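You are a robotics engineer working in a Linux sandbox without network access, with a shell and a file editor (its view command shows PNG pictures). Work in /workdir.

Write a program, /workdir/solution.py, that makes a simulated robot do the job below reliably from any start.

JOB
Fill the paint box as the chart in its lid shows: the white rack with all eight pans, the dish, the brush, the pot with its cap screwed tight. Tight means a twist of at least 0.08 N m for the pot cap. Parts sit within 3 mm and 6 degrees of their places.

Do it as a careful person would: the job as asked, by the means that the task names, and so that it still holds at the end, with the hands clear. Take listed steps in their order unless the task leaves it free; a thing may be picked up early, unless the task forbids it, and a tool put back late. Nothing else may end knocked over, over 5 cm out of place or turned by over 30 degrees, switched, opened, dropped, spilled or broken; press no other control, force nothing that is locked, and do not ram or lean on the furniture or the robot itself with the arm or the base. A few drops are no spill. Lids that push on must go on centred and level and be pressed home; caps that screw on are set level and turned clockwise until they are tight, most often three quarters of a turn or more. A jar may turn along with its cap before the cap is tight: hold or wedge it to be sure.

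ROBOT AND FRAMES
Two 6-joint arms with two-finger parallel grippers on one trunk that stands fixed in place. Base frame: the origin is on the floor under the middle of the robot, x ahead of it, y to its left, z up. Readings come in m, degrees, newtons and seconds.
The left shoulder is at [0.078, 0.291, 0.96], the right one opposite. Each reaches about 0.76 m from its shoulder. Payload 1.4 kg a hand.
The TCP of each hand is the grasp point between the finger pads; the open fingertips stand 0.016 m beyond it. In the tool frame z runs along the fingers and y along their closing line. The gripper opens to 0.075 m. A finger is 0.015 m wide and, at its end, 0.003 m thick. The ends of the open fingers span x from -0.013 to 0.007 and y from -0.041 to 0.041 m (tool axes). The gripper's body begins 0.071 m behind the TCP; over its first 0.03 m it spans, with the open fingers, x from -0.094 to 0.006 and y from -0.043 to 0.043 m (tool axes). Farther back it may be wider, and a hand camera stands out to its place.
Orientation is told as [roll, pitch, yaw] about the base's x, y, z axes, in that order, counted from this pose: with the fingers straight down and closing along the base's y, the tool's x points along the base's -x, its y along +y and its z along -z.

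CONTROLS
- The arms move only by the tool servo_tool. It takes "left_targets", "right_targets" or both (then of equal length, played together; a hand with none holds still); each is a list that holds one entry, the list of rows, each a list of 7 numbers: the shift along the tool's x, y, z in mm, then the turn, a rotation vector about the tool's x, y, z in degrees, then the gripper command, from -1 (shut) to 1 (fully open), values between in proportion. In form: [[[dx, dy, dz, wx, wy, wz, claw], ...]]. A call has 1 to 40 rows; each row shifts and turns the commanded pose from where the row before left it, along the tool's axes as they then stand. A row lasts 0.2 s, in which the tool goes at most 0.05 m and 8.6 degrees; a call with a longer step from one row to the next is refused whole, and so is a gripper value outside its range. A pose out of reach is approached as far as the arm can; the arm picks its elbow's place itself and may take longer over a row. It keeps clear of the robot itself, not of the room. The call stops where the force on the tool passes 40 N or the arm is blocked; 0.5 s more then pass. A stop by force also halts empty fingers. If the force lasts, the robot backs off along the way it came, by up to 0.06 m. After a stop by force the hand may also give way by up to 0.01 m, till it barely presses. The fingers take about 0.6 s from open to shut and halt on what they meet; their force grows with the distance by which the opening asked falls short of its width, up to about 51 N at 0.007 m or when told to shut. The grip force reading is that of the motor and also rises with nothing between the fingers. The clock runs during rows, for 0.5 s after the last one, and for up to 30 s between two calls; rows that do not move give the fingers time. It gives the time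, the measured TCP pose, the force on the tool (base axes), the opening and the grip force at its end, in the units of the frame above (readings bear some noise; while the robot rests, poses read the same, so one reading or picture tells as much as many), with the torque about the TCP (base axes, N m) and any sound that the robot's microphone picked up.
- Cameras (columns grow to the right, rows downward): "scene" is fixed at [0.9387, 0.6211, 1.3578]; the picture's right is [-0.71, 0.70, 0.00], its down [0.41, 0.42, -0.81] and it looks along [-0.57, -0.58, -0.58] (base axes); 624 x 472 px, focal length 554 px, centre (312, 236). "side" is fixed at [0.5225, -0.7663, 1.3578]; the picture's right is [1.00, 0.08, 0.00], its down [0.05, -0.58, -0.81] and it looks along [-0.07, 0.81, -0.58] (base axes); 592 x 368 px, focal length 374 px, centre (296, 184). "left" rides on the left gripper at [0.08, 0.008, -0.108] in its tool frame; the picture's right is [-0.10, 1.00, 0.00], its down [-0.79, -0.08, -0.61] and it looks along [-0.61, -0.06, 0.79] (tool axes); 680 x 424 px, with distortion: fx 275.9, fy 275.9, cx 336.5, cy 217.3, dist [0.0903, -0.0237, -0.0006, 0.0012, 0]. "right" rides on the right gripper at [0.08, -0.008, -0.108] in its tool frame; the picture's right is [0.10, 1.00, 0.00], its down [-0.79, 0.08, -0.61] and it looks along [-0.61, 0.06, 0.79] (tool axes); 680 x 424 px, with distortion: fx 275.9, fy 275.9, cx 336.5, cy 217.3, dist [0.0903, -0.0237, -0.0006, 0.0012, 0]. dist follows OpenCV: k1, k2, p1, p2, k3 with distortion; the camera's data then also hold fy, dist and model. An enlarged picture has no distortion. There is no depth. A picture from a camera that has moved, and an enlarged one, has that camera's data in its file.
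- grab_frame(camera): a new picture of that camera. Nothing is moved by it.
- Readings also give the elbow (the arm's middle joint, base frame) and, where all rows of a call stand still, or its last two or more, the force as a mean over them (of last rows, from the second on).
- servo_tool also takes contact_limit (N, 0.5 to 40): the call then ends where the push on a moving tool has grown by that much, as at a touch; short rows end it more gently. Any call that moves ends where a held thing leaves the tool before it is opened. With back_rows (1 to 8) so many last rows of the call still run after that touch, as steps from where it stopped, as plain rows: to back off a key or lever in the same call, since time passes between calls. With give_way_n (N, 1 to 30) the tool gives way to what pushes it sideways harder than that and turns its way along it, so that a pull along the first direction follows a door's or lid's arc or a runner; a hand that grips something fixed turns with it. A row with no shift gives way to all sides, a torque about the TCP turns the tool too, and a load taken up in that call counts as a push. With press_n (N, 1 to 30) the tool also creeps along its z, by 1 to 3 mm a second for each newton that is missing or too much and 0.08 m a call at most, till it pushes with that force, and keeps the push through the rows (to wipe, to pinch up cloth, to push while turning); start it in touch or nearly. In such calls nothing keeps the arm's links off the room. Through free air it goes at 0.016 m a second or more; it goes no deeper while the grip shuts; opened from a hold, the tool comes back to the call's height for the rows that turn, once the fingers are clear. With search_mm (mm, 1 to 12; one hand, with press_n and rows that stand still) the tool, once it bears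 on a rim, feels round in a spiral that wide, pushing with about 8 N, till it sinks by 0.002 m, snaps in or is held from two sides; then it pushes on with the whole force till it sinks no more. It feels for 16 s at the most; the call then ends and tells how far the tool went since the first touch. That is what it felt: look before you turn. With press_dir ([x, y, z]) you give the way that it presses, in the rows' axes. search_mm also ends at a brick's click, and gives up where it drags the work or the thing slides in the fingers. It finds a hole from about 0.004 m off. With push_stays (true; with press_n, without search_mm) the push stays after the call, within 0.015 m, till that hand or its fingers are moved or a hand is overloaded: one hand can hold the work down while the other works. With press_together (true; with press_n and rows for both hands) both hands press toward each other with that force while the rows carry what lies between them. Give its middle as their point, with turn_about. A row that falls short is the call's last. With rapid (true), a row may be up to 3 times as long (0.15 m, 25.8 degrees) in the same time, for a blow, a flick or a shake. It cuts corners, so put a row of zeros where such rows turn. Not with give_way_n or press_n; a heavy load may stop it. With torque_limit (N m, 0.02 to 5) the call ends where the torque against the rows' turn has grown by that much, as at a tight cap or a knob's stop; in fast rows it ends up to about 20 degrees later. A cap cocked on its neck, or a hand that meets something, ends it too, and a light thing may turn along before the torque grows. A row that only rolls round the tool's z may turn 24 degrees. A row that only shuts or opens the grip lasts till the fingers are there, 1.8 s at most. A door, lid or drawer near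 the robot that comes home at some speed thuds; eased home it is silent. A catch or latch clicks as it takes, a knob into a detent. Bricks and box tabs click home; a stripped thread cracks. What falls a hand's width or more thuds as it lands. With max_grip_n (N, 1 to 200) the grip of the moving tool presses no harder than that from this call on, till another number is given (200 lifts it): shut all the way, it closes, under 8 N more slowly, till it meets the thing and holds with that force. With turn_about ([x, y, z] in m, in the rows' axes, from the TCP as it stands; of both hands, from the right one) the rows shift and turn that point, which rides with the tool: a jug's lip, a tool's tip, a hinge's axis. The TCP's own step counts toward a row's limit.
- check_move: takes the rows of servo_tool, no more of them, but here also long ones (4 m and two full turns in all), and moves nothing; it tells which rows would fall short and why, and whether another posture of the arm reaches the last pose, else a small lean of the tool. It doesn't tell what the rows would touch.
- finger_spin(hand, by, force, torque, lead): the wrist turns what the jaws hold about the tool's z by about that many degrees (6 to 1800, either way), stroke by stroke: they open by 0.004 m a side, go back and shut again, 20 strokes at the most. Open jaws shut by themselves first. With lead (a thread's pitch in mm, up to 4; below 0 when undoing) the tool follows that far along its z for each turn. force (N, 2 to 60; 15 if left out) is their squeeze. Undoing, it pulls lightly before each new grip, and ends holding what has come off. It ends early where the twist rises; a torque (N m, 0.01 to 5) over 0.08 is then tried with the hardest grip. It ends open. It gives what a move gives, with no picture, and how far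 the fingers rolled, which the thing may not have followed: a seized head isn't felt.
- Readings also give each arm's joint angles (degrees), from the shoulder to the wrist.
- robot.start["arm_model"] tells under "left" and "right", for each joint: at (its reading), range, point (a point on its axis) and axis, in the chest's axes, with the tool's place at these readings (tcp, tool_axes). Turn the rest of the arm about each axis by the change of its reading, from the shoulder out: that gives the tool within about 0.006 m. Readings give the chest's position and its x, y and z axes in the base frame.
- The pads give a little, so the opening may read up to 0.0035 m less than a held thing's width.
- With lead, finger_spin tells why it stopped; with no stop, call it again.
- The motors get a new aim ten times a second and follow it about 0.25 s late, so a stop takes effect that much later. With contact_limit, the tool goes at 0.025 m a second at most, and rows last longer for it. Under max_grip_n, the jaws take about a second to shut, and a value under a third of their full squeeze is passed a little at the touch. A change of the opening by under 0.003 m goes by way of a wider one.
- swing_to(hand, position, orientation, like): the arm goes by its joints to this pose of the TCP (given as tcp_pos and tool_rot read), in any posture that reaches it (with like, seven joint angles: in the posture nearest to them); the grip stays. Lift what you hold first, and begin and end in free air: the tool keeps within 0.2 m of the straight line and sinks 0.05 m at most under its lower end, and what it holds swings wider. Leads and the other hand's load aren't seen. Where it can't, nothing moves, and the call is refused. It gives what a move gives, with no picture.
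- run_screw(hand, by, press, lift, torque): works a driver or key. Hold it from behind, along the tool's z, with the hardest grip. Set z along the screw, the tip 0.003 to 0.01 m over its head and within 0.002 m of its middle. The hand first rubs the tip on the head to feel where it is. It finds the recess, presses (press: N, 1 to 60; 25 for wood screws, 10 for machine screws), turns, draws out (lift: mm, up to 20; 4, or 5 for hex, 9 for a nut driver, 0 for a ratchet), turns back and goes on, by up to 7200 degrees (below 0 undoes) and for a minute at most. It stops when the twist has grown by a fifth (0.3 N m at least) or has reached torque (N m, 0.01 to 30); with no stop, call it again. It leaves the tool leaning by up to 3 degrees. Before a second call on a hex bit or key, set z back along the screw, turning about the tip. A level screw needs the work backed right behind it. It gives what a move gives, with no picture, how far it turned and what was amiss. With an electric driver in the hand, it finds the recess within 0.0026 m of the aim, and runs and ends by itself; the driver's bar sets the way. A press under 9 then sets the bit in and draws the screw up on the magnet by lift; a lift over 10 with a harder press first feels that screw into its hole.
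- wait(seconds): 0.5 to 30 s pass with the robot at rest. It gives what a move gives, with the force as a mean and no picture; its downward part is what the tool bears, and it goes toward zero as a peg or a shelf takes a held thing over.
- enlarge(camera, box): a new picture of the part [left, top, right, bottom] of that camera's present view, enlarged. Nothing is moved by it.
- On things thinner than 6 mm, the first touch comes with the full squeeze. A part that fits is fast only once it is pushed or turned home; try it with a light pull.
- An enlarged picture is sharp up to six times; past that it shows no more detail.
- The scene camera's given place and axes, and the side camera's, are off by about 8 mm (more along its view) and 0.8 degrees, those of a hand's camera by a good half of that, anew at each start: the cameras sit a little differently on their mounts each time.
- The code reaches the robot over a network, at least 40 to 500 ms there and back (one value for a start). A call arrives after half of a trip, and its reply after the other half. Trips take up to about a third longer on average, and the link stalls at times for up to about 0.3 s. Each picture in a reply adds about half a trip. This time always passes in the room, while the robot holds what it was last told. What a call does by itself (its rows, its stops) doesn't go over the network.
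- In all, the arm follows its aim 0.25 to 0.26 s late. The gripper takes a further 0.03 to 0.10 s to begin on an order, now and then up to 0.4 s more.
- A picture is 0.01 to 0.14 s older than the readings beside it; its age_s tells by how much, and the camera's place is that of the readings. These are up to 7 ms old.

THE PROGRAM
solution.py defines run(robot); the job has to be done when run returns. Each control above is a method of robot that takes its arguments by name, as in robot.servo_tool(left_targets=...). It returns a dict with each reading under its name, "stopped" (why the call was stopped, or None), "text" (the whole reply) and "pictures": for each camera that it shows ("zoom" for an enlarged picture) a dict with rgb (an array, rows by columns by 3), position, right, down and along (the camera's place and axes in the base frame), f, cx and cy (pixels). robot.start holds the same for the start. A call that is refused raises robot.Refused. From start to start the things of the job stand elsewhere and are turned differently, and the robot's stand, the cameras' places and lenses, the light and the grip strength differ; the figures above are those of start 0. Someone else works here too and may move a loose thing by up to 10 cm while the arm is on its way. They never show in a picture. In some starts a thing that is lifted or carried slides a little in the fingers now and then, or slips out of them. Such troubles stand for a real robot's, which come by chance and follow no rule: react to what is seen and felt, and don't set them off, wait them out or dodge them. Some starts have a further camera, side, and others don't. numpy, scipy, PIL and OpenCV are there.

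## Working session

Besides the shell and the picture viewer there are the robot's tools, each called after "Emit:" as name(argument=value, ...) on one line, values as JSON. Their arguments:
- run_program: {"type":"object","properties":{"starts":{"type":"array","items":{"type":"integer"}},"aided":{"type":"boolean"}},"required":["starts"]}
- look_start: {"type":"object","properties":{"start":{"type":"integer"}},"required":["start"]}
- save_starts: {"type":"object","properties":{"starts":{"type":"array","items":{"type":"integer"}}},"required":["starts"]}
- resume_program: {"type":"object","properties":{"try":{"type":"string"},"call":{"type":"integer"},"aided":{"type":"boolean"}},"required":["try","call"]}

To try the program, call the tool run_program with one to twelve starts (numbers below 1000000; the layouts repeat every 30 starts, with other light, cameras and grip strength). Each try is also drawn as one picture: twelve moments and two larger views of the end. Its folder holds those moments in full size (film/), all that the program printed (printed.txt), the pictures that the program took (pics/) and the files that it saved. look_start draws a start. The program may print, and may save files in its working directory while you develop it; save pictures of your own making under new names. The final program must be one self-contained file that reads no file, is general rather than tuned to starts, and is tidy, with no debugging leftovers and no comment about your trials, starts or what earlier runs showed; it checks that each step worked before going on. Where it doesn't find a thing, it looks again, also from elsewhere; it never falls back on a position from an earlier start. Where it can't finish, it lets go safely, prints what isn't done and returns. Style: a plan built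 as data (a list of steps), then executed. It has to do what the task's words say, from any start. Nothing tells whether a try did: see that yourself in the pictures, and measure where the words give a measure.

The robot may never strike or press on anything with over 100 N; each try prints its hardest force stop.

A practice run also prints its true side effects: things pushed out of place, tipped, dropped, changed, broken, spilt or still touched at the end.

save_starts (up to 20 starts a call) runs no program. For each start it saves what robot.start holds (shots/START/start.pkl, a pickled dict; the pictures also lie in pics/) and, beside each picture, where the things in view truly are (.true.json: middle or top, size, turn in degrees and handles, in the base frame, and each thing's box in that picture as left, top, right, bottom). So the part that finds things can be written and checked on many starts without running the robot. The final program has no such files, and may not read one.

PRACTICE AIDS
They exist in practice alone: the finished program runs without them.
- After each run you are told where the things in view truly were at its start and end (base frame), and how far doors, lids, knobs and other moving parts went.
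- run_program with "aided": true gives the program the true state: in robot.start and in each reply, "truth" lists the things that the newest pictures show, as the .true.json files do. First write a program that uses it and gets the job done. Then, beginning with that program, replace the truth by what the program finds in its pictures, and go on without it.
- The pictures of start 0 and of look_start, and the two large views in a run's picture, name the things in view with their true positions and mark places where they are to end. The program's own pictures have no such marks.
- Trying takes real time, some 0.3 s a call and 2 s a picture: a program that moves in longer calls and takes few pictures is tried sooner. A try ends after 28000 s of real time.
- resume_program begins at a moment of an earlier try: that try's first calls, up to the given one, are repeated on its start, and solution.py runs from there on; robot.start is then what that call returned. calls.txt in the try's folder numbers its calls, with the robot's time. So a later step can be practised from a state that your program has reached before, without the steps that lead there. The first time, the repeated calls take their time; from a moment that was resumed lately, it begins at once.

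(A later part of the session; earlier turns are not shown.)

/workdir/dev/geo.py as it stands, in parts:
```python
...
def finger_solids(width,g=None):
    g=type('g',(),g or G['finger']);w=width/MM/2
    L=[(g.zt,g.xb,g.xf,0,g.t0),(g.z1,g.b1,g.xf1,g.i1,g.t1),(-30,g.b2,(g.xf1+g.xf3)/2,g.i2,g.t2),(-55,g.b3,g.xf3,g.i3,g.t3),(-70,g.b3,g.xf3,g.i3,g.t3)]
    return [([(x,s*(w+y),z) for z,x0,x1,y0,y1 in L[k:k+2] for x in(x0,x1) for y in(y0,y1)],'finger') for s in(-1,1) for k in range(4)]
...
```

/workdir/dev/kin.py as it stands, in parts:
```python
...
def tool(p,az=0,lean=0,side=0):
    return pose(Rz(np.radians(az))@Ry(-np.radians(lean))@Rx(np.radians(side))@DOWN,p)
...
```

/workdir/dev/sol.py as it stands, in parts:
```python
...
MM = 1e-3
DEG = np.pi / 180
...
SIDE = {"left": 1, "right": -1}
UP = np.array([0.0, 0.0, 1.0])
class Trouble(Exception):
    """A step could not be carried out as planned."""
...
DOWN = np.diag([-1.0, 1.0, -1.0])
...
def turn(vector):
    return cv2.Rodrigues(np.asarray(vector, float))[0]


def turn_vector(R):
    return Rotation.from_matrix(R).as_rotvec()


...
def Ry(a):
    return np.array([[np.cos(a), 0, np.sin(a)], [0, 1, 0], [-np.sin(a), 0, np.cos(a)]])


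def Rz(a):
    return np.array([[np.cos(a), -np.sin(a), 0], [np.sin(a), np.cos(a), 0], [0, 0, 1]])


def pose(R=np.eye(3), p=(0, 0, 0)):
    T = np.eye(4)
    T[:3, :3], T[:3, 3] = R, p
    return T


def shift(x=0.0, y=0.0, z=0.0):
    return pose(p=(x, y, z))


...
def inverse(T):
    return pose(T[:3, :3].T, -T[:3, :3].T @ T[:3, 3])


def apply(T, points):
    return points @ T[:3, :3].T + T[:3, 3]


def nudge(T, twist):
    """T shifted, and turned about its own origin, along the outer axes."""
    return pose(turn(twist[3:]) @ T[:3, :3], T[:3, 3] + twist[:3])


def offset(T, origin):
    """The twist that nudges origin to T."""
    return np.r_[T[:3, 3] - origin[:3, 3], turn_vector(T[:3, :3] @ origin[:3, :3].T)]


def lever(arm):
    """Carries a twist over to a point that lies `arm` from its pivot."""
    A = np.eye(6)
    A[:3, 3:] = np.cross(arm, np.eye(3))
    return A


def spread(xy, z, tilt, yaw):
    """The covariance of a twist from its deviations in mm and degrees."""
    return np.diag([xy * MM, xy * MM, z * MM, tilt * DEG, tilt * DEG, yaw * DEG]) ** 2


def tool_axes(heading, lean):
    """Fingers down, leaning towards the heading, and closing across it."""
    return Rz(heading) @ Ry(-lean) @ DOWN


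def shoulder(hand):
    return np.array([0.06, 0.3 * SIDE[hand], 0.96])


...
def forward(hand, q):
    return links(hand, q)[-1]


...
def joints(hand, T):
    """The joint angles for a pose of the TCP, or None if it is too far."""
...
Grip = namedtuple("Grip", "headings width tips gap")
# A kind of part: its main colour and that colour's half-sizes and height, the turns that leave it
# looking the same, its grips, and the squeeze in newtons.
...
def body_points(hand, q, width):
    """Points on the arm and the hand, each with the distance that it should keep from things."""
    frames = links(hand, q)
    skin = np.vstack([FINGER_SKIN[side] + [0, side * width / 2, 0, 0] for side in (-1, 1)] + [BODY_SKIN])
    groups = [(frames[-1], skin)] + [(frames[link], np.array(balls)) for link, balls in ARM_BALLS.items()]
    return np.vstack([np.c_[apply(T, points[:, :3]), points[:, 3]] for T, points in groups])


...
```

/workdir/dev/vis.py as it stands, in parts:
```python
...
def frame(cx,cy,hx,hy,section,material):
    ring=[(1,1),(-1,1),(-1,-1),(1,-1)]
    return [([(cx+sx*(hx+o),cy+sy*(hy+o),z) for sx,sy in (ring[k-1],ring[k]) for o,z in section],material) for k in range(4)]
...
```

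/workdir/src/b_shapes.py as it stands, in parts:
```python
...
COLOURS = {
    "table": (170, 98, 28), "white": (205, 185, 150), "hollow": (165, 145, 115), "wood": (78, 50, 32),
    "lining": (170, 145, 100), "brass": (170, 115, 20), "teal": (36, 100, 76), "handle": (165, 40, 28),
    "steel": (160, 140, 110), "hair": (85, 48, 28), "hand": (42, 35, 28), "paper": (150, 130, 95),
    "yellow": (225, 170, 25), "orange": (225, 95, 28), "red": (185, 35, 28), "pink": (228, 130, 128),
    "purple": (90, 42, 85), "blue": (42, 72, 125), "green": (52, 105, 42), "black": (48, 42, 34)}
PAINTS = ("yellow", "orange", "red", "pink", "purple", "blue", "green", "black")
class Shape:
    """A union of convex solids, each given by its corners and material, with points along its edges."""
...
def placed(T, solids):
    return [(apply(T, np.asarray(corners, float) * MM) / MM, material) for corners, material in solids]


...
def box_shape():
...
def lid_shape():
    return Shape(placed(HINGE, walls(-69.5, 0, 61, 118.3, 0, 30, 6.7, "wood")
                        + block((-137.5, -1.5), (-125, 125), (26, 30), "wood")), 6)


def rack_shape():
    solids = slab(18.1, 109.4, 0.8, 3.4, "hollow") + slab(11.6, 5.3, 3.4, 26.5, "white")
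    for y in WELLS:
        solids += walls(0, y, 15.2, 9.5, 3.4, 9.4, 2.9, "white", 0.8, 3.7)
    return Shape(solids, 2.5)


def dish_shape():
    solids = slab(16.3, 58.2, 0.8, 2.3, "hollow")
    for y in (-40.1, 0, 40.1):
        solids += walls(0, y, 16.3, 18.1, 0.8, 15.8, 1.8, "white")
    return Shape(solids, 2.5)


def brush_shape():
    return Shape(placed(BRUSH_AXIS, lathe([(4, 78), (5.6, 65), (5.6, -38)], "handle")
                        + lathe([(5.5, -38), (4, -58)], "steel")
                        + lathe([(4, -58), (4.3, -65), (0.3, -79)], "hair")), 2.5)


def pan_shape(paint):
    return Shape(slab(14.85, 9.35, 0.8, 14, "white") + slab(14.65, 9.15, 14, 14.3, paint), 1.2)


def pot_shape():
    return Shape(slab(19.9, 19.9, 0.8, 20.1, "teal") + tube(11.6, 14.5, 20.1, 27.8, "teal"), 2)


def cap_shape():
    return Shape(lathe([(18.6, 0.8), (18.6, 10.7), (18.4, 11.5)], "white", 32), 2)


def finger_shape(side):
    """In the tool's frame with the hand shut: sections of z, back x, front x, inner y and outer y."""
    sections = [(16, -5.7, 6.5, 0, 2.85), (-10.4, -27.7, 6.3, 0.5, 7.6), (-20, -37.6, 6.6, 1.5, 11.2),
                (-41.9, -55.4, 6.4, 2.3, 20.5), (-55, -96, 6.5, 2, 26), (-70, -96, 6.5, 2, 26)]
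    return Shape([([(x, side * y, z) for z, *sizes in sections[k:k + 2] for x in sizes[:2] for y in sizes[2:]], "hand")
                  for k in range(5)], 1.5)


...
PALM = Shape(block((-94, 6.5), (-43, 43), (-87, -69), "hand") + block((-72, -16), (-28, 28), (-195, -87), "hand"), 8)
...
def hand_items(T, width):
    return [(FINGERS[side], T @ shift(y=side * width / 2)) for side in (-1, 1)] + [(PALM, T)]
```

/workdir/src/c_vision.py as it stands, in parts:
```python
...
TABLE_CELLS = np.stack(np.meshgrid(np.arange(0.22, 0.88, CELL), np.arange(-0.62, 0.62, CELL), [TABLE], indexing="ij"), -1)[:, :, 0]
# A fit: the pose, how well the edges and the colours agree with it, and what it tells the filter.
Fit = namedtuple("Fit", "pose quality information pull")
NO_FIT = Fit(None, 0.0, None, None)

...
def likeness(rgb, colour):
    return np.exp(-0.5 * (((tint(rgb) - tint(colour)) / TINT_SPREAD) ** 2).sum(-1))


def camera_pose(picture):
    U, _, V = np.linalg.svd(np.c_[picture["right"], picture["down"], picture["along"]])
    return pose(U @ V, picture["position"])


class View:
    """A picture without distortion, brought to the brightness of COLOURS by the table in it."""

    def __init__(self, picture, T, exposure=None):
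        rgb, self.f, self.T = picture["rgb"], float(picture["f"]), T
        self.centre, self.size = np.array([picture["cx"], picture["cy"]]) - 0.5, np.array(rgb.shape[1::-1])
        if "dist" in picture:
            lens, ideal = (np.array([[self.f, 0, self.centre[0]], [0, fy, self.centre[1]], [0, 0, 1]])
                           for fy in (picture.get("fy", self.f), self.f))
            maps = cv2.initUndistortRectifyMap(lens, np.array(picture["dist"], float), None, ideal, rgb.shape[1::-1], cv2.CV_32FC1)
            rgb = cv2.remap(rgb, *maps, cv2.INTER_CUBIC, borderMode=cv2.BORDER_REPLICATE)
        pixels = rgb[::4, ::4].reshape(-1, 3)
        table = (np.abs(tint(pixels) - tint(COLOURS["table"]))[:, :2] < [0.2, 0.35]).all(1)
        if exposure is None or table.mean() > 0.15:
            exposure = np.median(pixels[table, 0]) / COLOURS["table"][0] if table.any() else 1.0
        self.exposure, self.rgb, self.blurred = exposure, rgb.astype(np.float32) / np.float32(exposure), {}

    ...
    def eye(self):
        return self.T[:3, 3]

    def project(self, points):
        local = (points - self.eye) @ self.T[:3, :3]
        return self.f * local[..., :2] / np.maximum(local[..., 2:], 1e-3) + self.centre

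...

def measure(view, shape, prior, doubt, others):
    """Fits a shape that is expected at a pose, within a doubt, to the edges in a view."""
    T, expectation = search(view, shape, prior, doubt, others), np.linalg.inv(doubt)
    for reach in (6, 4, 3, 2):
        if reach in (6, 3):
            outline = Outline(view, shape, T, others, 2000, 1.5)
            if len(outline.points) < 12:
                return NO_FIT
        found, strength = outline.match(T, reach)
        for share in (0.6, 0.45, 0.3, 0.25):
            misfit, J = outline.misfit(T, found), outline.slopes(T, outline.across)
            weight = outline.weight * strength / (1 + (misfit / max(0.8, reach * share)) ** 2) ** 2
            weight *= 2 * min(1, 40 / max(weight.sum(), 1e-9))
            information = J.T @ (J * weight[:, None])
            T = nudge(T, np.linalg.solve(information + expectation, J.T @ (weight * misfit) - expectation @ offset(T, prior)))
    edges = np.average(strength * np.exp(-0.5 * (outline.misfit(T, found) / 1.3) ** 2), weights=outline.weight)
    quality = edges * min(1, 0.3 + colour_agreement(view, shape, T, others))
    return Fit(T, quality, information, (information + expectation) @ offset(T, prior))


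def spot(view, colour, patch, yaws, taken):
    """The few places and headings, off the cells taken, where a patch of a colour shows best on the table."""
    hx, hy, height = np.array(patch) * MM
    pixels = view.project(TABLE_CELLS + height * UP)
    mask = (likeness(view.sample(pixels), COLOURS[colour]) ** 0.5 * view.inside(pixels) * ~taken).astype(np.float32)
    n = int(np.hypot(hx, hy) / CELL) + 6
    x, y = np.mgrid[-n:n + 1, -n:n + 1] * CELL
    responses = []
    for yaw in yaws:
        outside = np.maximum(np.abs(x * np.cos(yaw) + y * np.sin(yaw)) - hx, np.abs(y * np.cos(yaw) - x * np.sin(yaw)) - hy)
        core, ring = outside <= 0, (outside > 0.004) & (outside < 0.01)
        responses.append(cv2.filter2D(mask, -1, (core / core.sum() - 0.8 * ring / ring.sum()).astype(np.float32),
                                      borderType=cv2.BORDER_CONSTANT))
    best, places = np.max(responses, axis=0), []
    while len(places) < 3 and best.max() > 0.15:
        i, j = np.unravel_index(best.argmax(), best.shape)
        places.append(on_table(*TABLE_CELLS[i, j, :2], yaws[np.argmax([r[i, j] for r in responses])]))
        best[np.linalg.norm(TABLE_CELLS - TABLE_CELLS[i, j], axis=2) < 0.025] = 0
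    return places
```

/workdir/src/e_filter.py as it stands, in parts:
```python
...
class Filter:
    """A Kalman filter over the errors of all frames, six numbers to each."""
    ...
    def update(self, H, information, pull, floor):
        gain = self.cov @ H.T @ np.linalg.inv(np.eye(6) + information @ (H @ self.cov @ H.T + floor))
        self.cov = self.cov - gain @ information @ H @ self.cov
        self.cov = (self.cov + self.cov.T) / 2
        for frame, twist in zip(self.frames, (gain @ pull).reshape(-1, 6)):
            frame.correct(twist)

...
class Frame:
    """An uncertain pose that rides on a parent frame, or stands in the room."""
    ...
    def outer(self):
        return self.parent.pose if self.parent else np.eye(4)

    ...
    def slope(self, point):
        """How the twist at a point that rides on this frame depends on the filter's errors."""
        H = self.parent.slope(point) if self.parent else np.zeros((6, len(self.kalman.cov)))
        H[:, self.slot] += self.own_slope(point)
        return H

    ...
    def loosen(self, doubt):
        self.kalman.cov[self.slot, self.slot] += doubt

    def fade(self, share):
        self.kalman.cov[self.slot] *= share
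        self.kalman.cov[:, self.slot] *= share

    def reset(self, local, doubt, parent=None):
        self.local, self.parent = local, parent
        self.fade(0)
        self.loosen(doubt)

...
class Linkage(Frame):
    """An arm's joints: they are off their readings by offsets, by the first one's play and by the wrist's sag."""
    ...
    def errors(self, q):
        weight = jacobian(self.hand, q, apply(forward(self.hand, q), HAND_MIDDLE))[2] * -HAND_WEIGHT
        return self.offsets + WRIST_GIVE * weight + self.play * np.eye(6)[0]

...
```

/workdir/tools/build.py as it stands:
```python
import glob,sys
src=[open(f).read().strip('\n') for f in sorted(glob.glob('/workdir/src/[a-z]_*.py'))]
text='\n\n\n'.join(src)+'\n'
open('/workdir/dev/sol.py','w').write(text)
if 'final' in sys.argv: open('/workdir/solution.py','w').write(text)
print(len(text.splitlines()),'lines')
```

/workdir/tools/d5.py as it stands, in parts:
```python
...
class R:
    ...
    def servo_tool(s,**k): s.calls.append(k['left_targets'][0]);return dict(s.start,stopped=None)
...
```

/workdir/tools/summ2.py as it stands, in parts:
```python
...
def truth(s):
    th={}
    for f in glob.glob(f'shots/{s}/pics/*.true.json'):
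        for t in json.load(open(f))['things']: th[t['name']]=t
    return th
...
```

```bash
cd /workdir && python - <<'E'
p='/workdir/src/c_vision.py';s=open(p).read()
s=s.replace('''Fit = namedtuple("Fit", "pose quality information pull")
NO_FIT = Fit(None, 0.0, None, None)''','''Fit = namedtuple("Fit", "pose quality information pull floor")
NO_FIT = Fit(None, 0.0, None, None, None)''')
s=s.replace('''    def __init__(self, picture, T, exposure=None):
        rgb, self.f, self.T = picture["rgb"], float(picture["f"]), T
''','''    def __init__(self, picture, camera, exposure):
        rgb, self.f, self.camera, self.T = picture["rgb"], float(picture["f"]), camera, camera.pose
''')
s=s.replace('''    return Fit(T, quality, information, (information + expectation) @ offset(T, prior))
''','''    floor = fit_floor(view, apply(T, outline.points), T[:3, 3])
    return Fit(T, quality, information, (information + expectation) @ offset(T, prior), floor)
''')
s=s.replace('''def measure(view,''','''def fit_floor(view, points, origin):
    """The doubt that no number of edge points takes away, as the shapes are not exact."""
    middle = points.mean(0)
    ray, size = middle - view.eye, np.linalg.norm(points.std(0))
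    across = 0.08 * MM + 0.25 * np.linalg.norm(ray) / view.f
    floor = np.diag(np.repeat([across, across / size], 3) ** 2)
    floor[:3, :3] += np.outer(ray, ray) * (0.5 * across / size) ** 2
    return lever(origin - middle) @ floor @ lever(origin - middle).T


def measure(view,''')
a=s.index('def spot(');b=s.index('    n = int(np.hypot(hx, hy)')
s=s[:a]+'''def spot(view, colour, patch, yaws, others):
    """The few places and headings where a patch of a colour shows best on the table, beside other things."""
    hx, hy, height = np.array(patch) * MM
    mask = np.sqrt(likeness(cv2.GaussianBlur(view.rgb, (0, 0), 0.7), COLOURS[colour]))
    for shape, T in others:
        points = apply(T, shape.points)
        points = points[(points - view.eye) @ view.T[:3, 2] > 0.01]
        if len(points):
            cv2.fillConvexPoly(mask, cv2.convexHull(view.project(points).round().astype(np.int32)), 0)
    pixels = np.clip(view.project(TABLE_CELLS + height * UP), -9, 4000).astype(np.float32)
    mask = cv2.remap(mask, pixels[..., 0], pixels[..., 1], cv2.INTER_LINEAR)
'''+s[b:]
open(p,'w').write(s)
E
cat > src/f_arm.py <<'E'
# ---------------------------------------------------------------- moving an arm with soft joints

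# How far each joint trails its aim: after a long move, and when nudged forward or back.
TRAIL = np.array([0.28, 0.95, 0.6, 0.55, 0.6, 0.45]) * DEG
BREAKAWAY = np.array([[0.26, 0.75, 0.32, 0.39, 0.49, 0.1], [0.25, 1.03, 0.45, 0.39, 0.5, 0.1]]) * DEG
# The robot keeps its last aim until the new one differs enough; a twitch of the last joint sees to that.
TWITCH = np.array([0, 0, 0, 0, 0, 0.65]) * DEG
TOOL_DOUBT, TOOL_JITTER = spread(1.1, 1.1, 0.28, 0.28), spread(0.15, 0.15, 0.04, 0.04)
FULL_WIDTH = 0.075


def reported_pose(reply, hand):
    R = Rotation.from_euler("xyz", reply[f"{hand}_tool_rot"], degrees=True).as_matrix()
    return pose(R @ DOWN, reply[f"{hand}_tcp_pos"])


class Arm:
    """One arm. Postures are joint readings; poses are where the tool truly is, as the filter has it."""

    def __init__(self, robot, kalman, hand):
        self.robot, self.hand = robot, hand
        pivot, L = shift(*shoulder(hand)), lever(-shoulder(hand))
        doubt = np.diag(np.r_[np.array([8, 2.5, 4]) * MM, np.array([0.3, 0.5, 0.15]) * DEG] ** 2)
        self.base = Frame(kalman, pivot @ pose(Ry(-DEG)) @ inverse(pivot), L @ doubt @ L.T)
        self.linkage = Linkage(kalman, hand, self.base)
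        self.tool = Frame(kalman, np.eye(4), TOOL_DOUBT, self.linkage)
        self.aim = reported_pose(robot.start, hand)
        self.mount = inverse(self.aim) @ camera_pose(robot.start["pictures"][hand])
        self.camera = Frame(kalman, self.mount, spread(5, 5, 0.5, 0.5), self.tool)
        self.opening, self.width, self.breakaway = FULL_WIDTH, robot.start[f"{hand}_width"], BREAKAWAY.copy()
        self.linkage.read(joints(hand, self.aim))

    @property
    def q(self):
        return self.linkage.q

    def read(self, T):
        """Takes in a pose as the motors report it; the farther the arm went, the less its last error holds."""
        q = joints(self.hand, T)
        if q is not None:
            travel = np.abs(q - self.q).max()
            keep = np.exp(-travel / (30 * DEG))
            self.tool.local = nudge(np.eye(4), keep * offset(self.tool.local, np.eye(4)))
            self.tool.fade(keep)
            self.tool.loosen((1 - keep ** 2) * TOOL_DOUBT + min(1, travel / (0.2 * DEG)) * TOOL_JITTER)
            self.linkage.read(q)

    def posture(self, T):
        """The readings at which the tool truly is at a pose, or None."""
        q = joints(self.hand, inverse(self.base.local) @ T @ inverse(self.tool.local))
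        return None if q is None else q - self.linkage.errors(q)

    def pose_at(self, q):
        return self.base.local @ forward(self.hand, q + self.linkage.errors(q)) @ self.tool.local

    def body(self, q, width):
        points = body_points(self.hand, q + self.linkage.errors(q), width)
        return np.c_[apply(self.base.local, points[:, :3]), points[:, 3]]

    def send(self, aims, **options):
        """Aims the joints at each posture in turn, one to a row."""
        claw = float(np.clip(2 * self.opening / FULL_WIDTH - 1, -1, 1))
        for first in range(0, len(aims), 40):
            rows = []
            for q in aims[first:first + 40]:
                step = inverse(self.aim) @ forward(self.hand, q)
                move, twist = (step[:3, 3] / MM).round(1), (turn_vector(step[:3, :3]) / DEG).round(2)
                self.aim = self.aim @ pose(turn(twist * DEG), move * MM)
                rows.append([*move.tolist(), *twist.tolist(), claw])
            reply = self.robot.servo_tool(**{f"{self.hand}_targets": [rows]}, **options)
            self.width = reply[f"{self.hand}_width"]
            self.read(reported_pose(reply, self.hand))
            short = [key for key in reply if "out of reach" in key]
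            if reply["stopped"] or short:
                self.renew_aim(reply)
                raise Trouble(f"the {self.hand} arm was stopped: {reply['stopped'] or short[0]}")
        return reply

    def renew_aim(self, reply):
        """After a stop the robot's aim is not known; a swing to where the tool stands sets it."""
        self.aim = reported_pose(reply, self.hand)
        try:
            reply = self.robot.swing_to(hand=self.hand, position=reply[f"{self.hand}_tcp_pos"], orientation=reply[f"{self.hand}_tool_rot"])
            self.read(reported_pose(reply, self.hand))
        except self.robot.Refused:
            pass

    def follow(self, postures, pace=3.5 * DEG, **options):
        """Goes through postures, aiming ahead by what the joints trail, and comes to rest without strain."""
        aims, last = [], self.q
        for q in postures:
            lead = TRAIL * np.tanh((q - last) / (0.3 * DEG))
            count = int(max(np.abs(q - last).max() / pace, np.abs(offset(forward(self.hand, q), forward(self.hand, last))[3:]).sum() / (1.7 * pace))) + 1
            aims += [last + (q - last) * k / count + lead for k in range(1, count + 1)]
            last = q
        return self.send([*aims, aims[-1] + TWITCH, aims[-1] - TWITCH, last + TWITCH, last], **options)
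E
cat > src/g_world.py <<'E'
# ---------------------------------------------------------------- keeping track of the parts

SHAPES = {"box": box_shape(), "rack": rack_shape(), "dish": dish_shape(), "brush": brush_shape(), "pot": pot_shape(),
          **{paint: pan_shape(paint) for paint in PAINTS}, "cap": cap_shape()}
LID = lid_shape()
OPEN_FINGERS = Shape([solid for side in (-1, 1) for solid in placed(shift(y=side * FULL_WIDTH / 2), finger_solids(side)[:3])], 1.5)
UNKNOWN = spread(300, 0.3, 0.2, 60)
GOOD_FIT = 0.35


class Part(Frame):
    def __init__(self, kalman, name):
        super().__init__(kalman, np.eye(4), UNKNOWN)
        self.name, self.shape, self.kind, self.found = name, SHAPES[name], KINDS.get(name, KINDS["pan"]), False

    def items(self):
        return [(shape, self.pose) for shape in [self.shape] + [LID] * (self.name == "box")]


class World:
    """The arms, the cameras and the parts, and the ways to look at them."""

    def __init__(self, robot):
        self.robot, self.kalman = robot, Filter()
        self.arms = {hand: Arm(robot, self.kalman, hand) for hand in SIDE}
        self.cameras = {name: self.arms[name].camera if name in SIDE else Frame(self.kalman, camera_pose(picture), spread(7, 7, 0.7, 0.7))
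                        for name, picture in robot.start["pictures"].items()}
        self.exposure = dict.fromkeys(self.cameras)
        self.parts = {name: Part(self.kalman, name) for name in SHAPES}

    def items(self, *without):
        return [item for part in self.parts.values() if part.found and part not in without for item in part.items()]

    def hands(self):
        return [item for arm in self.arms.values() for item in hand_items(arm.tool.pose, arm.width)]

    def view(self, name, points=None):
        """A new picture, enlarged on the points if there are any."""
        full = self.robot.start["pictures"][name]
        size, box = np.array(full["rgb"].shape[1::-1]), None
        if points is not None:
            local = apply(inverse(self.cameras[name].pose), points)
            pixels = full["f"] * local[:, :2] / np.maximum(local[:, 2:], 0.01) + [full["cx"], full["cy"]]
            low, high = np.clip(pixels.min(0) - 12, 0, size), np.clip(pixels.max(0) + 12, 0, size)
            half = size / 2 * max(((high - low) / size).max(), 0.3 if name in SIDE else 0.17)
            if half[0] < 0.4 * size[0]:
                middle = np.clip((low + high) / 2, half, size - half)
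                box = [int(round(v)) for v in (*(middle - half), *(middle + half))]
        reply = self.robot.enlarge(camera=name, box=box) if box else self.robot.grab_frame(camera=name)
        return self.take_in(name, reply["pictures"]["zoom" if box else name])

    def take_in(self, name, picture):
        if name in SIDE:
            self.arms[name].read(camera_pose(picture) @ inverse(self.arms[name].mount))
        view = View(picture, self.cameras[name], self.exposure[name])
        self.exposure[name] = view.exposure
        return view

    def relation(self, view, frame):
        """How a frame's pose before the camera depends on the filter's errors, and its doubt."""
        view.T = view.camera.pose
        H = frame.slope(frame.pose[:3, 3]) - view.camera.slope(frame.pose[:3, 3])
        return H, H @ self.kalman.cov @ H.T + spread(0.2, 0.2, 0.15, 0.15)

    def accept(self, fit, H):
        if fit.quality > GOOD_FIT:
            self.kalman.update(H, fit.information, fit.pull, fit.floor)
        return fit.quality > GOOD_FIT

    def calibrate(self, arm):
        """Finds how the camera sits on the hand from the open fingers."""
        corners = np.array(list(itertools.product((-0.03, 0.015), (-0.052, 0.052), (-0.012, 0.028))))
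        view = self.view(arm.hand, apply(arm.tool.pose, corners))
        H, doubt = self.relation(view, arm.tool)
        return self.accept(measure(view, OPEN_FINGERS, arm.tool.pose, doubt, [(PALM, arm.tool.pose)]), H)

    def observe(self, view, part):
        """Measures a part near where it is expected; false if it does not show there."""
        H, doubt = self.relation(view, part)
        others = self.items(part) + part.items()[1:] + self.hands()
        return self.accept(measure(view, part.shape, part.pose, doubt, others), H)

    def detect(self, view, part):
        """Looks for a part anywhere on the table in a view."""
        others, best = self.items(part) + self.hands(), (NO_FIT, None)
        view.T = view.camera.pose
        for T in spot(view, part.kind.colour or part.name, part.kind.patch, part.kind.yaws * DEG, others):
            H = view.camera.slope(T[:3, 3])
            deviation = np.sqrt(np.diag(H @ self.kalman.cov @ H.T))
            doubt = spread(6, 0.5 + deviation[2] / MM, 0.3 + deviation[3:5].max() / DEG, 6)
            for variant in part.kind.variants:
                fit = measure(view, part.shape, T @ variant, doubt, others)
                best = max(best, (fit, T @ variant), key=lambda pair: pair[0].quality)
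        fit, T = best
        if fit.quality > GOOD_FIT:
            part.reset(T, UNKNOWN)
            part.found = self.accept(fit, self.relation(view, part)[0])
        return fit.quality > GOOD_FIT
E
python - <<'E'
p='/workdir/src/b_shapes.py';s=open(p).read()
a=s.index('def finger_shape');b=s.index('PALM =')
s=s[:a]+'''def finger_solids(side):
    """In the tool's frame with the hand shut: sections of z, back x, front x, inner y and outer y."""
    sections = [(16, -5.7, 6.5, 0, 2.85), (-10.4, -27.7, 6.3, 0.5, 7.6), (-20, -37.6, 6.6, 1.5, 11.2),
                (-41.9, -55.4, 6.4, 2.3, 20.5), (-55, -96, 6.5, 2, 26), (-70, -96, 6.5, 2, 26)]
    return [([(x, side * y, z) for z, *sizes in sections[k:k + 2] for x in sizes[:2] for y in sizes[2:]], "hand")
            for k in range(5)]


FINGERS = {side: Shape(finger_solids(side), 1.5) for side in (-1, 1)}
'''+s[b:]
open(p,'w').write(s)
p='/workdir/src/d_parts.py';s=open(p).read()
a=s.index('# A kind of part');b=s.index('PAD =')
s=s[:a]+'''# A kind of part: its main colour, that colour's half-sizes and height, the headings and the variants
# in which it is looked for, the turns that leave it the same, its grips, and the squeeze in newtons.
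Kind = namedtuple("Kind", "colour patch yaws variants turns grips squeeze")


def spins(count):
    return [pose(Rz(2 * np.pi * k / count)) for k in range(count)]


ROLLS = [shift(z=0.006) @ pose(Ry(a * DEG)) @ shift(z=-0.006) for a in (0, -12, 12, -24, 24, -36, 36)]
KINDS = {
    "box": Kind("lining", (60, 118, 9), np.arange(-40, 41, 8), spins(1), spins(1), [], 0),
    "rack": Kind("white", (18, 111, 8), np.arange(-90, 90, 6), spins(1), spins(1),
                 [Grip((0, 180), 10.6, 20.5, 5), Grip((90, -90), 23.3, 15, 5)], 40),
    "dish": Kind("white", (18, 60, 12), np.arange(-90, 90, 9), spins(1), spins(2),
                 [Grip((0,), 42, 7.5, 5), Grip((90,), 36, 7.5, 6)], 25),
    "brush": Kind("handle", (5, 60, 8), np.arange(-90, 90, 5), [T @ shift(y=-0.02) for T in spins(2)], ROLLS,
                  [Grip((90, -90), 11.5, 2, 7)], 20),
    "pot": Kind("teal", (20, 20, 20), np.arange(-45, 45, 10), spins(1), spins(4), [Grip((0,), 40, 10.5, 7)], 25),
    "cap": Kind("white", (16, 16, 12), np.zeros(1), spins(1), spins(24), [Grip((0,), 37, 4, 7)], 25),
    "pan": Kind(None, (14, 9, 15), np.arange(-90, 90, 12), spins(1), spins(2),
                [Grip((0,), 19, 7.5, 6), Grip((90,), 30, 7.5, 6)], 20)}
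LEANS = np.array([0, 8, 16, 24, 30, 36, 42, 48, -10, -20]) * DEG
'''+s[b:]
open(p,'w').write(s)
E
python tools/build.py
cat > dev/rec.py <<'E'
import pickle,time,cv2,numpy as np
class Rec:
    """Wraps the robot; logs calls, with pictures as PNG/JPEG bytes."""
    def __init__(s,robot):
        s._r=robot;s.start=robot.start;s.Refused=robot.Refused;s.log=[('start',{},s.pack(robot.start))];s.truth={}
        s.note(robot.start)
    def note(s,r):
        for t in r.get('truth',[]): s.truth[t['name']]=t
    def pack(s,r):
        r={k:v for k,v in r.items() if k not in('arm_model',)}
        if r.get('pictures'): r['pictures']={k:{**p,'rgb':cv2.imencode('.png',p['rgb'])[1]} for k,p in r['pictures'].items()}
        return r
    def __getattr__(s,name):
        def call(**k):
            r=getattr(s._r,name)(**k);s.log.append((name,k,s.pack(r)));s.note(r);return r
        return call
    def save(s,name='rec.pkl'):
        for i in range(0,len(s.log),200): pickle.dump(s.log[i:i+200],open(name+str(i//200),'wb'))
def unpack(r):
    r=dict(r)
    if r.get('pictures'): r['pictures']={k:{**p,'rgb':cv2.imdecode(p['rgb'],1)} for k,p in r['pictures'].items()}
    return r
def load(run):
    import glob
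    return [x for f in sorted(glob.glob(f'/workdir/runs/{run}/rec.pkl*'),key=lambda f:int(f.split('pkl')[1])) for x in pickle.load(open(f,'rb'))]
class Replay:
    class Refused(Exception): pass
    def __init__(s,run):
        s.log=load(run);s.start=unpack(s.log[0][2]);s.i=0;s.truth={t['name']:t for t in s.start.get('truth',[])}
    def __getattr__(s,name):
        def call(**k):
            s.i+=1;n,kk,r=s.log[s.i]
            if (n in('enlarge','grab_frame'))!=(name in('enlarge','grab_frame')): raise RuntimeError(f'replay {s.i}: {n} vs {name}')
            r=unpack(r)
            for t in r.get('truth',[]): s.truth[t['name']]=t
            if n in('enlarge','grab_frame'):
                p=list(r['pictures'].values())[0];r['pictures']={'zoom':p,kk['camera']:p}
            return r
        return call
E
cat > solution.py <<'E'
import sys,pickle; sys.path.insert(0,'/workdir/dev')
from sol import *
from rec import Rec
LOOK=[(.36,.18,1.0,0,0),(.36,.18,1.0,0,28),(.40,.36,1.0,-15,20),(.30,.33,.98,0,0)]
def run(robot):
    robot=Rec(robot);w=World(robot)
    for k,(x,y,z,head,lean) in enumerate(LOOK):
        for h,a in w.arms.items():
            T=pose(tool_axes(head*DEG*SIDE[h],lean*DEG),(x,y*SIDE[h],z));q=a.posture(T)
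            a.follow([q])
            if k in(0,3):
                corners = np.array(list(itertools.product((-0.03, 0.015), (-0.052, 0.052), (-0.012, 0.028))))
                w.view(h,apply(a.tool.pose,corners))
            w.view(h)
    w.view('scene')
    robot.save()
E
```

```text
943 lines
```

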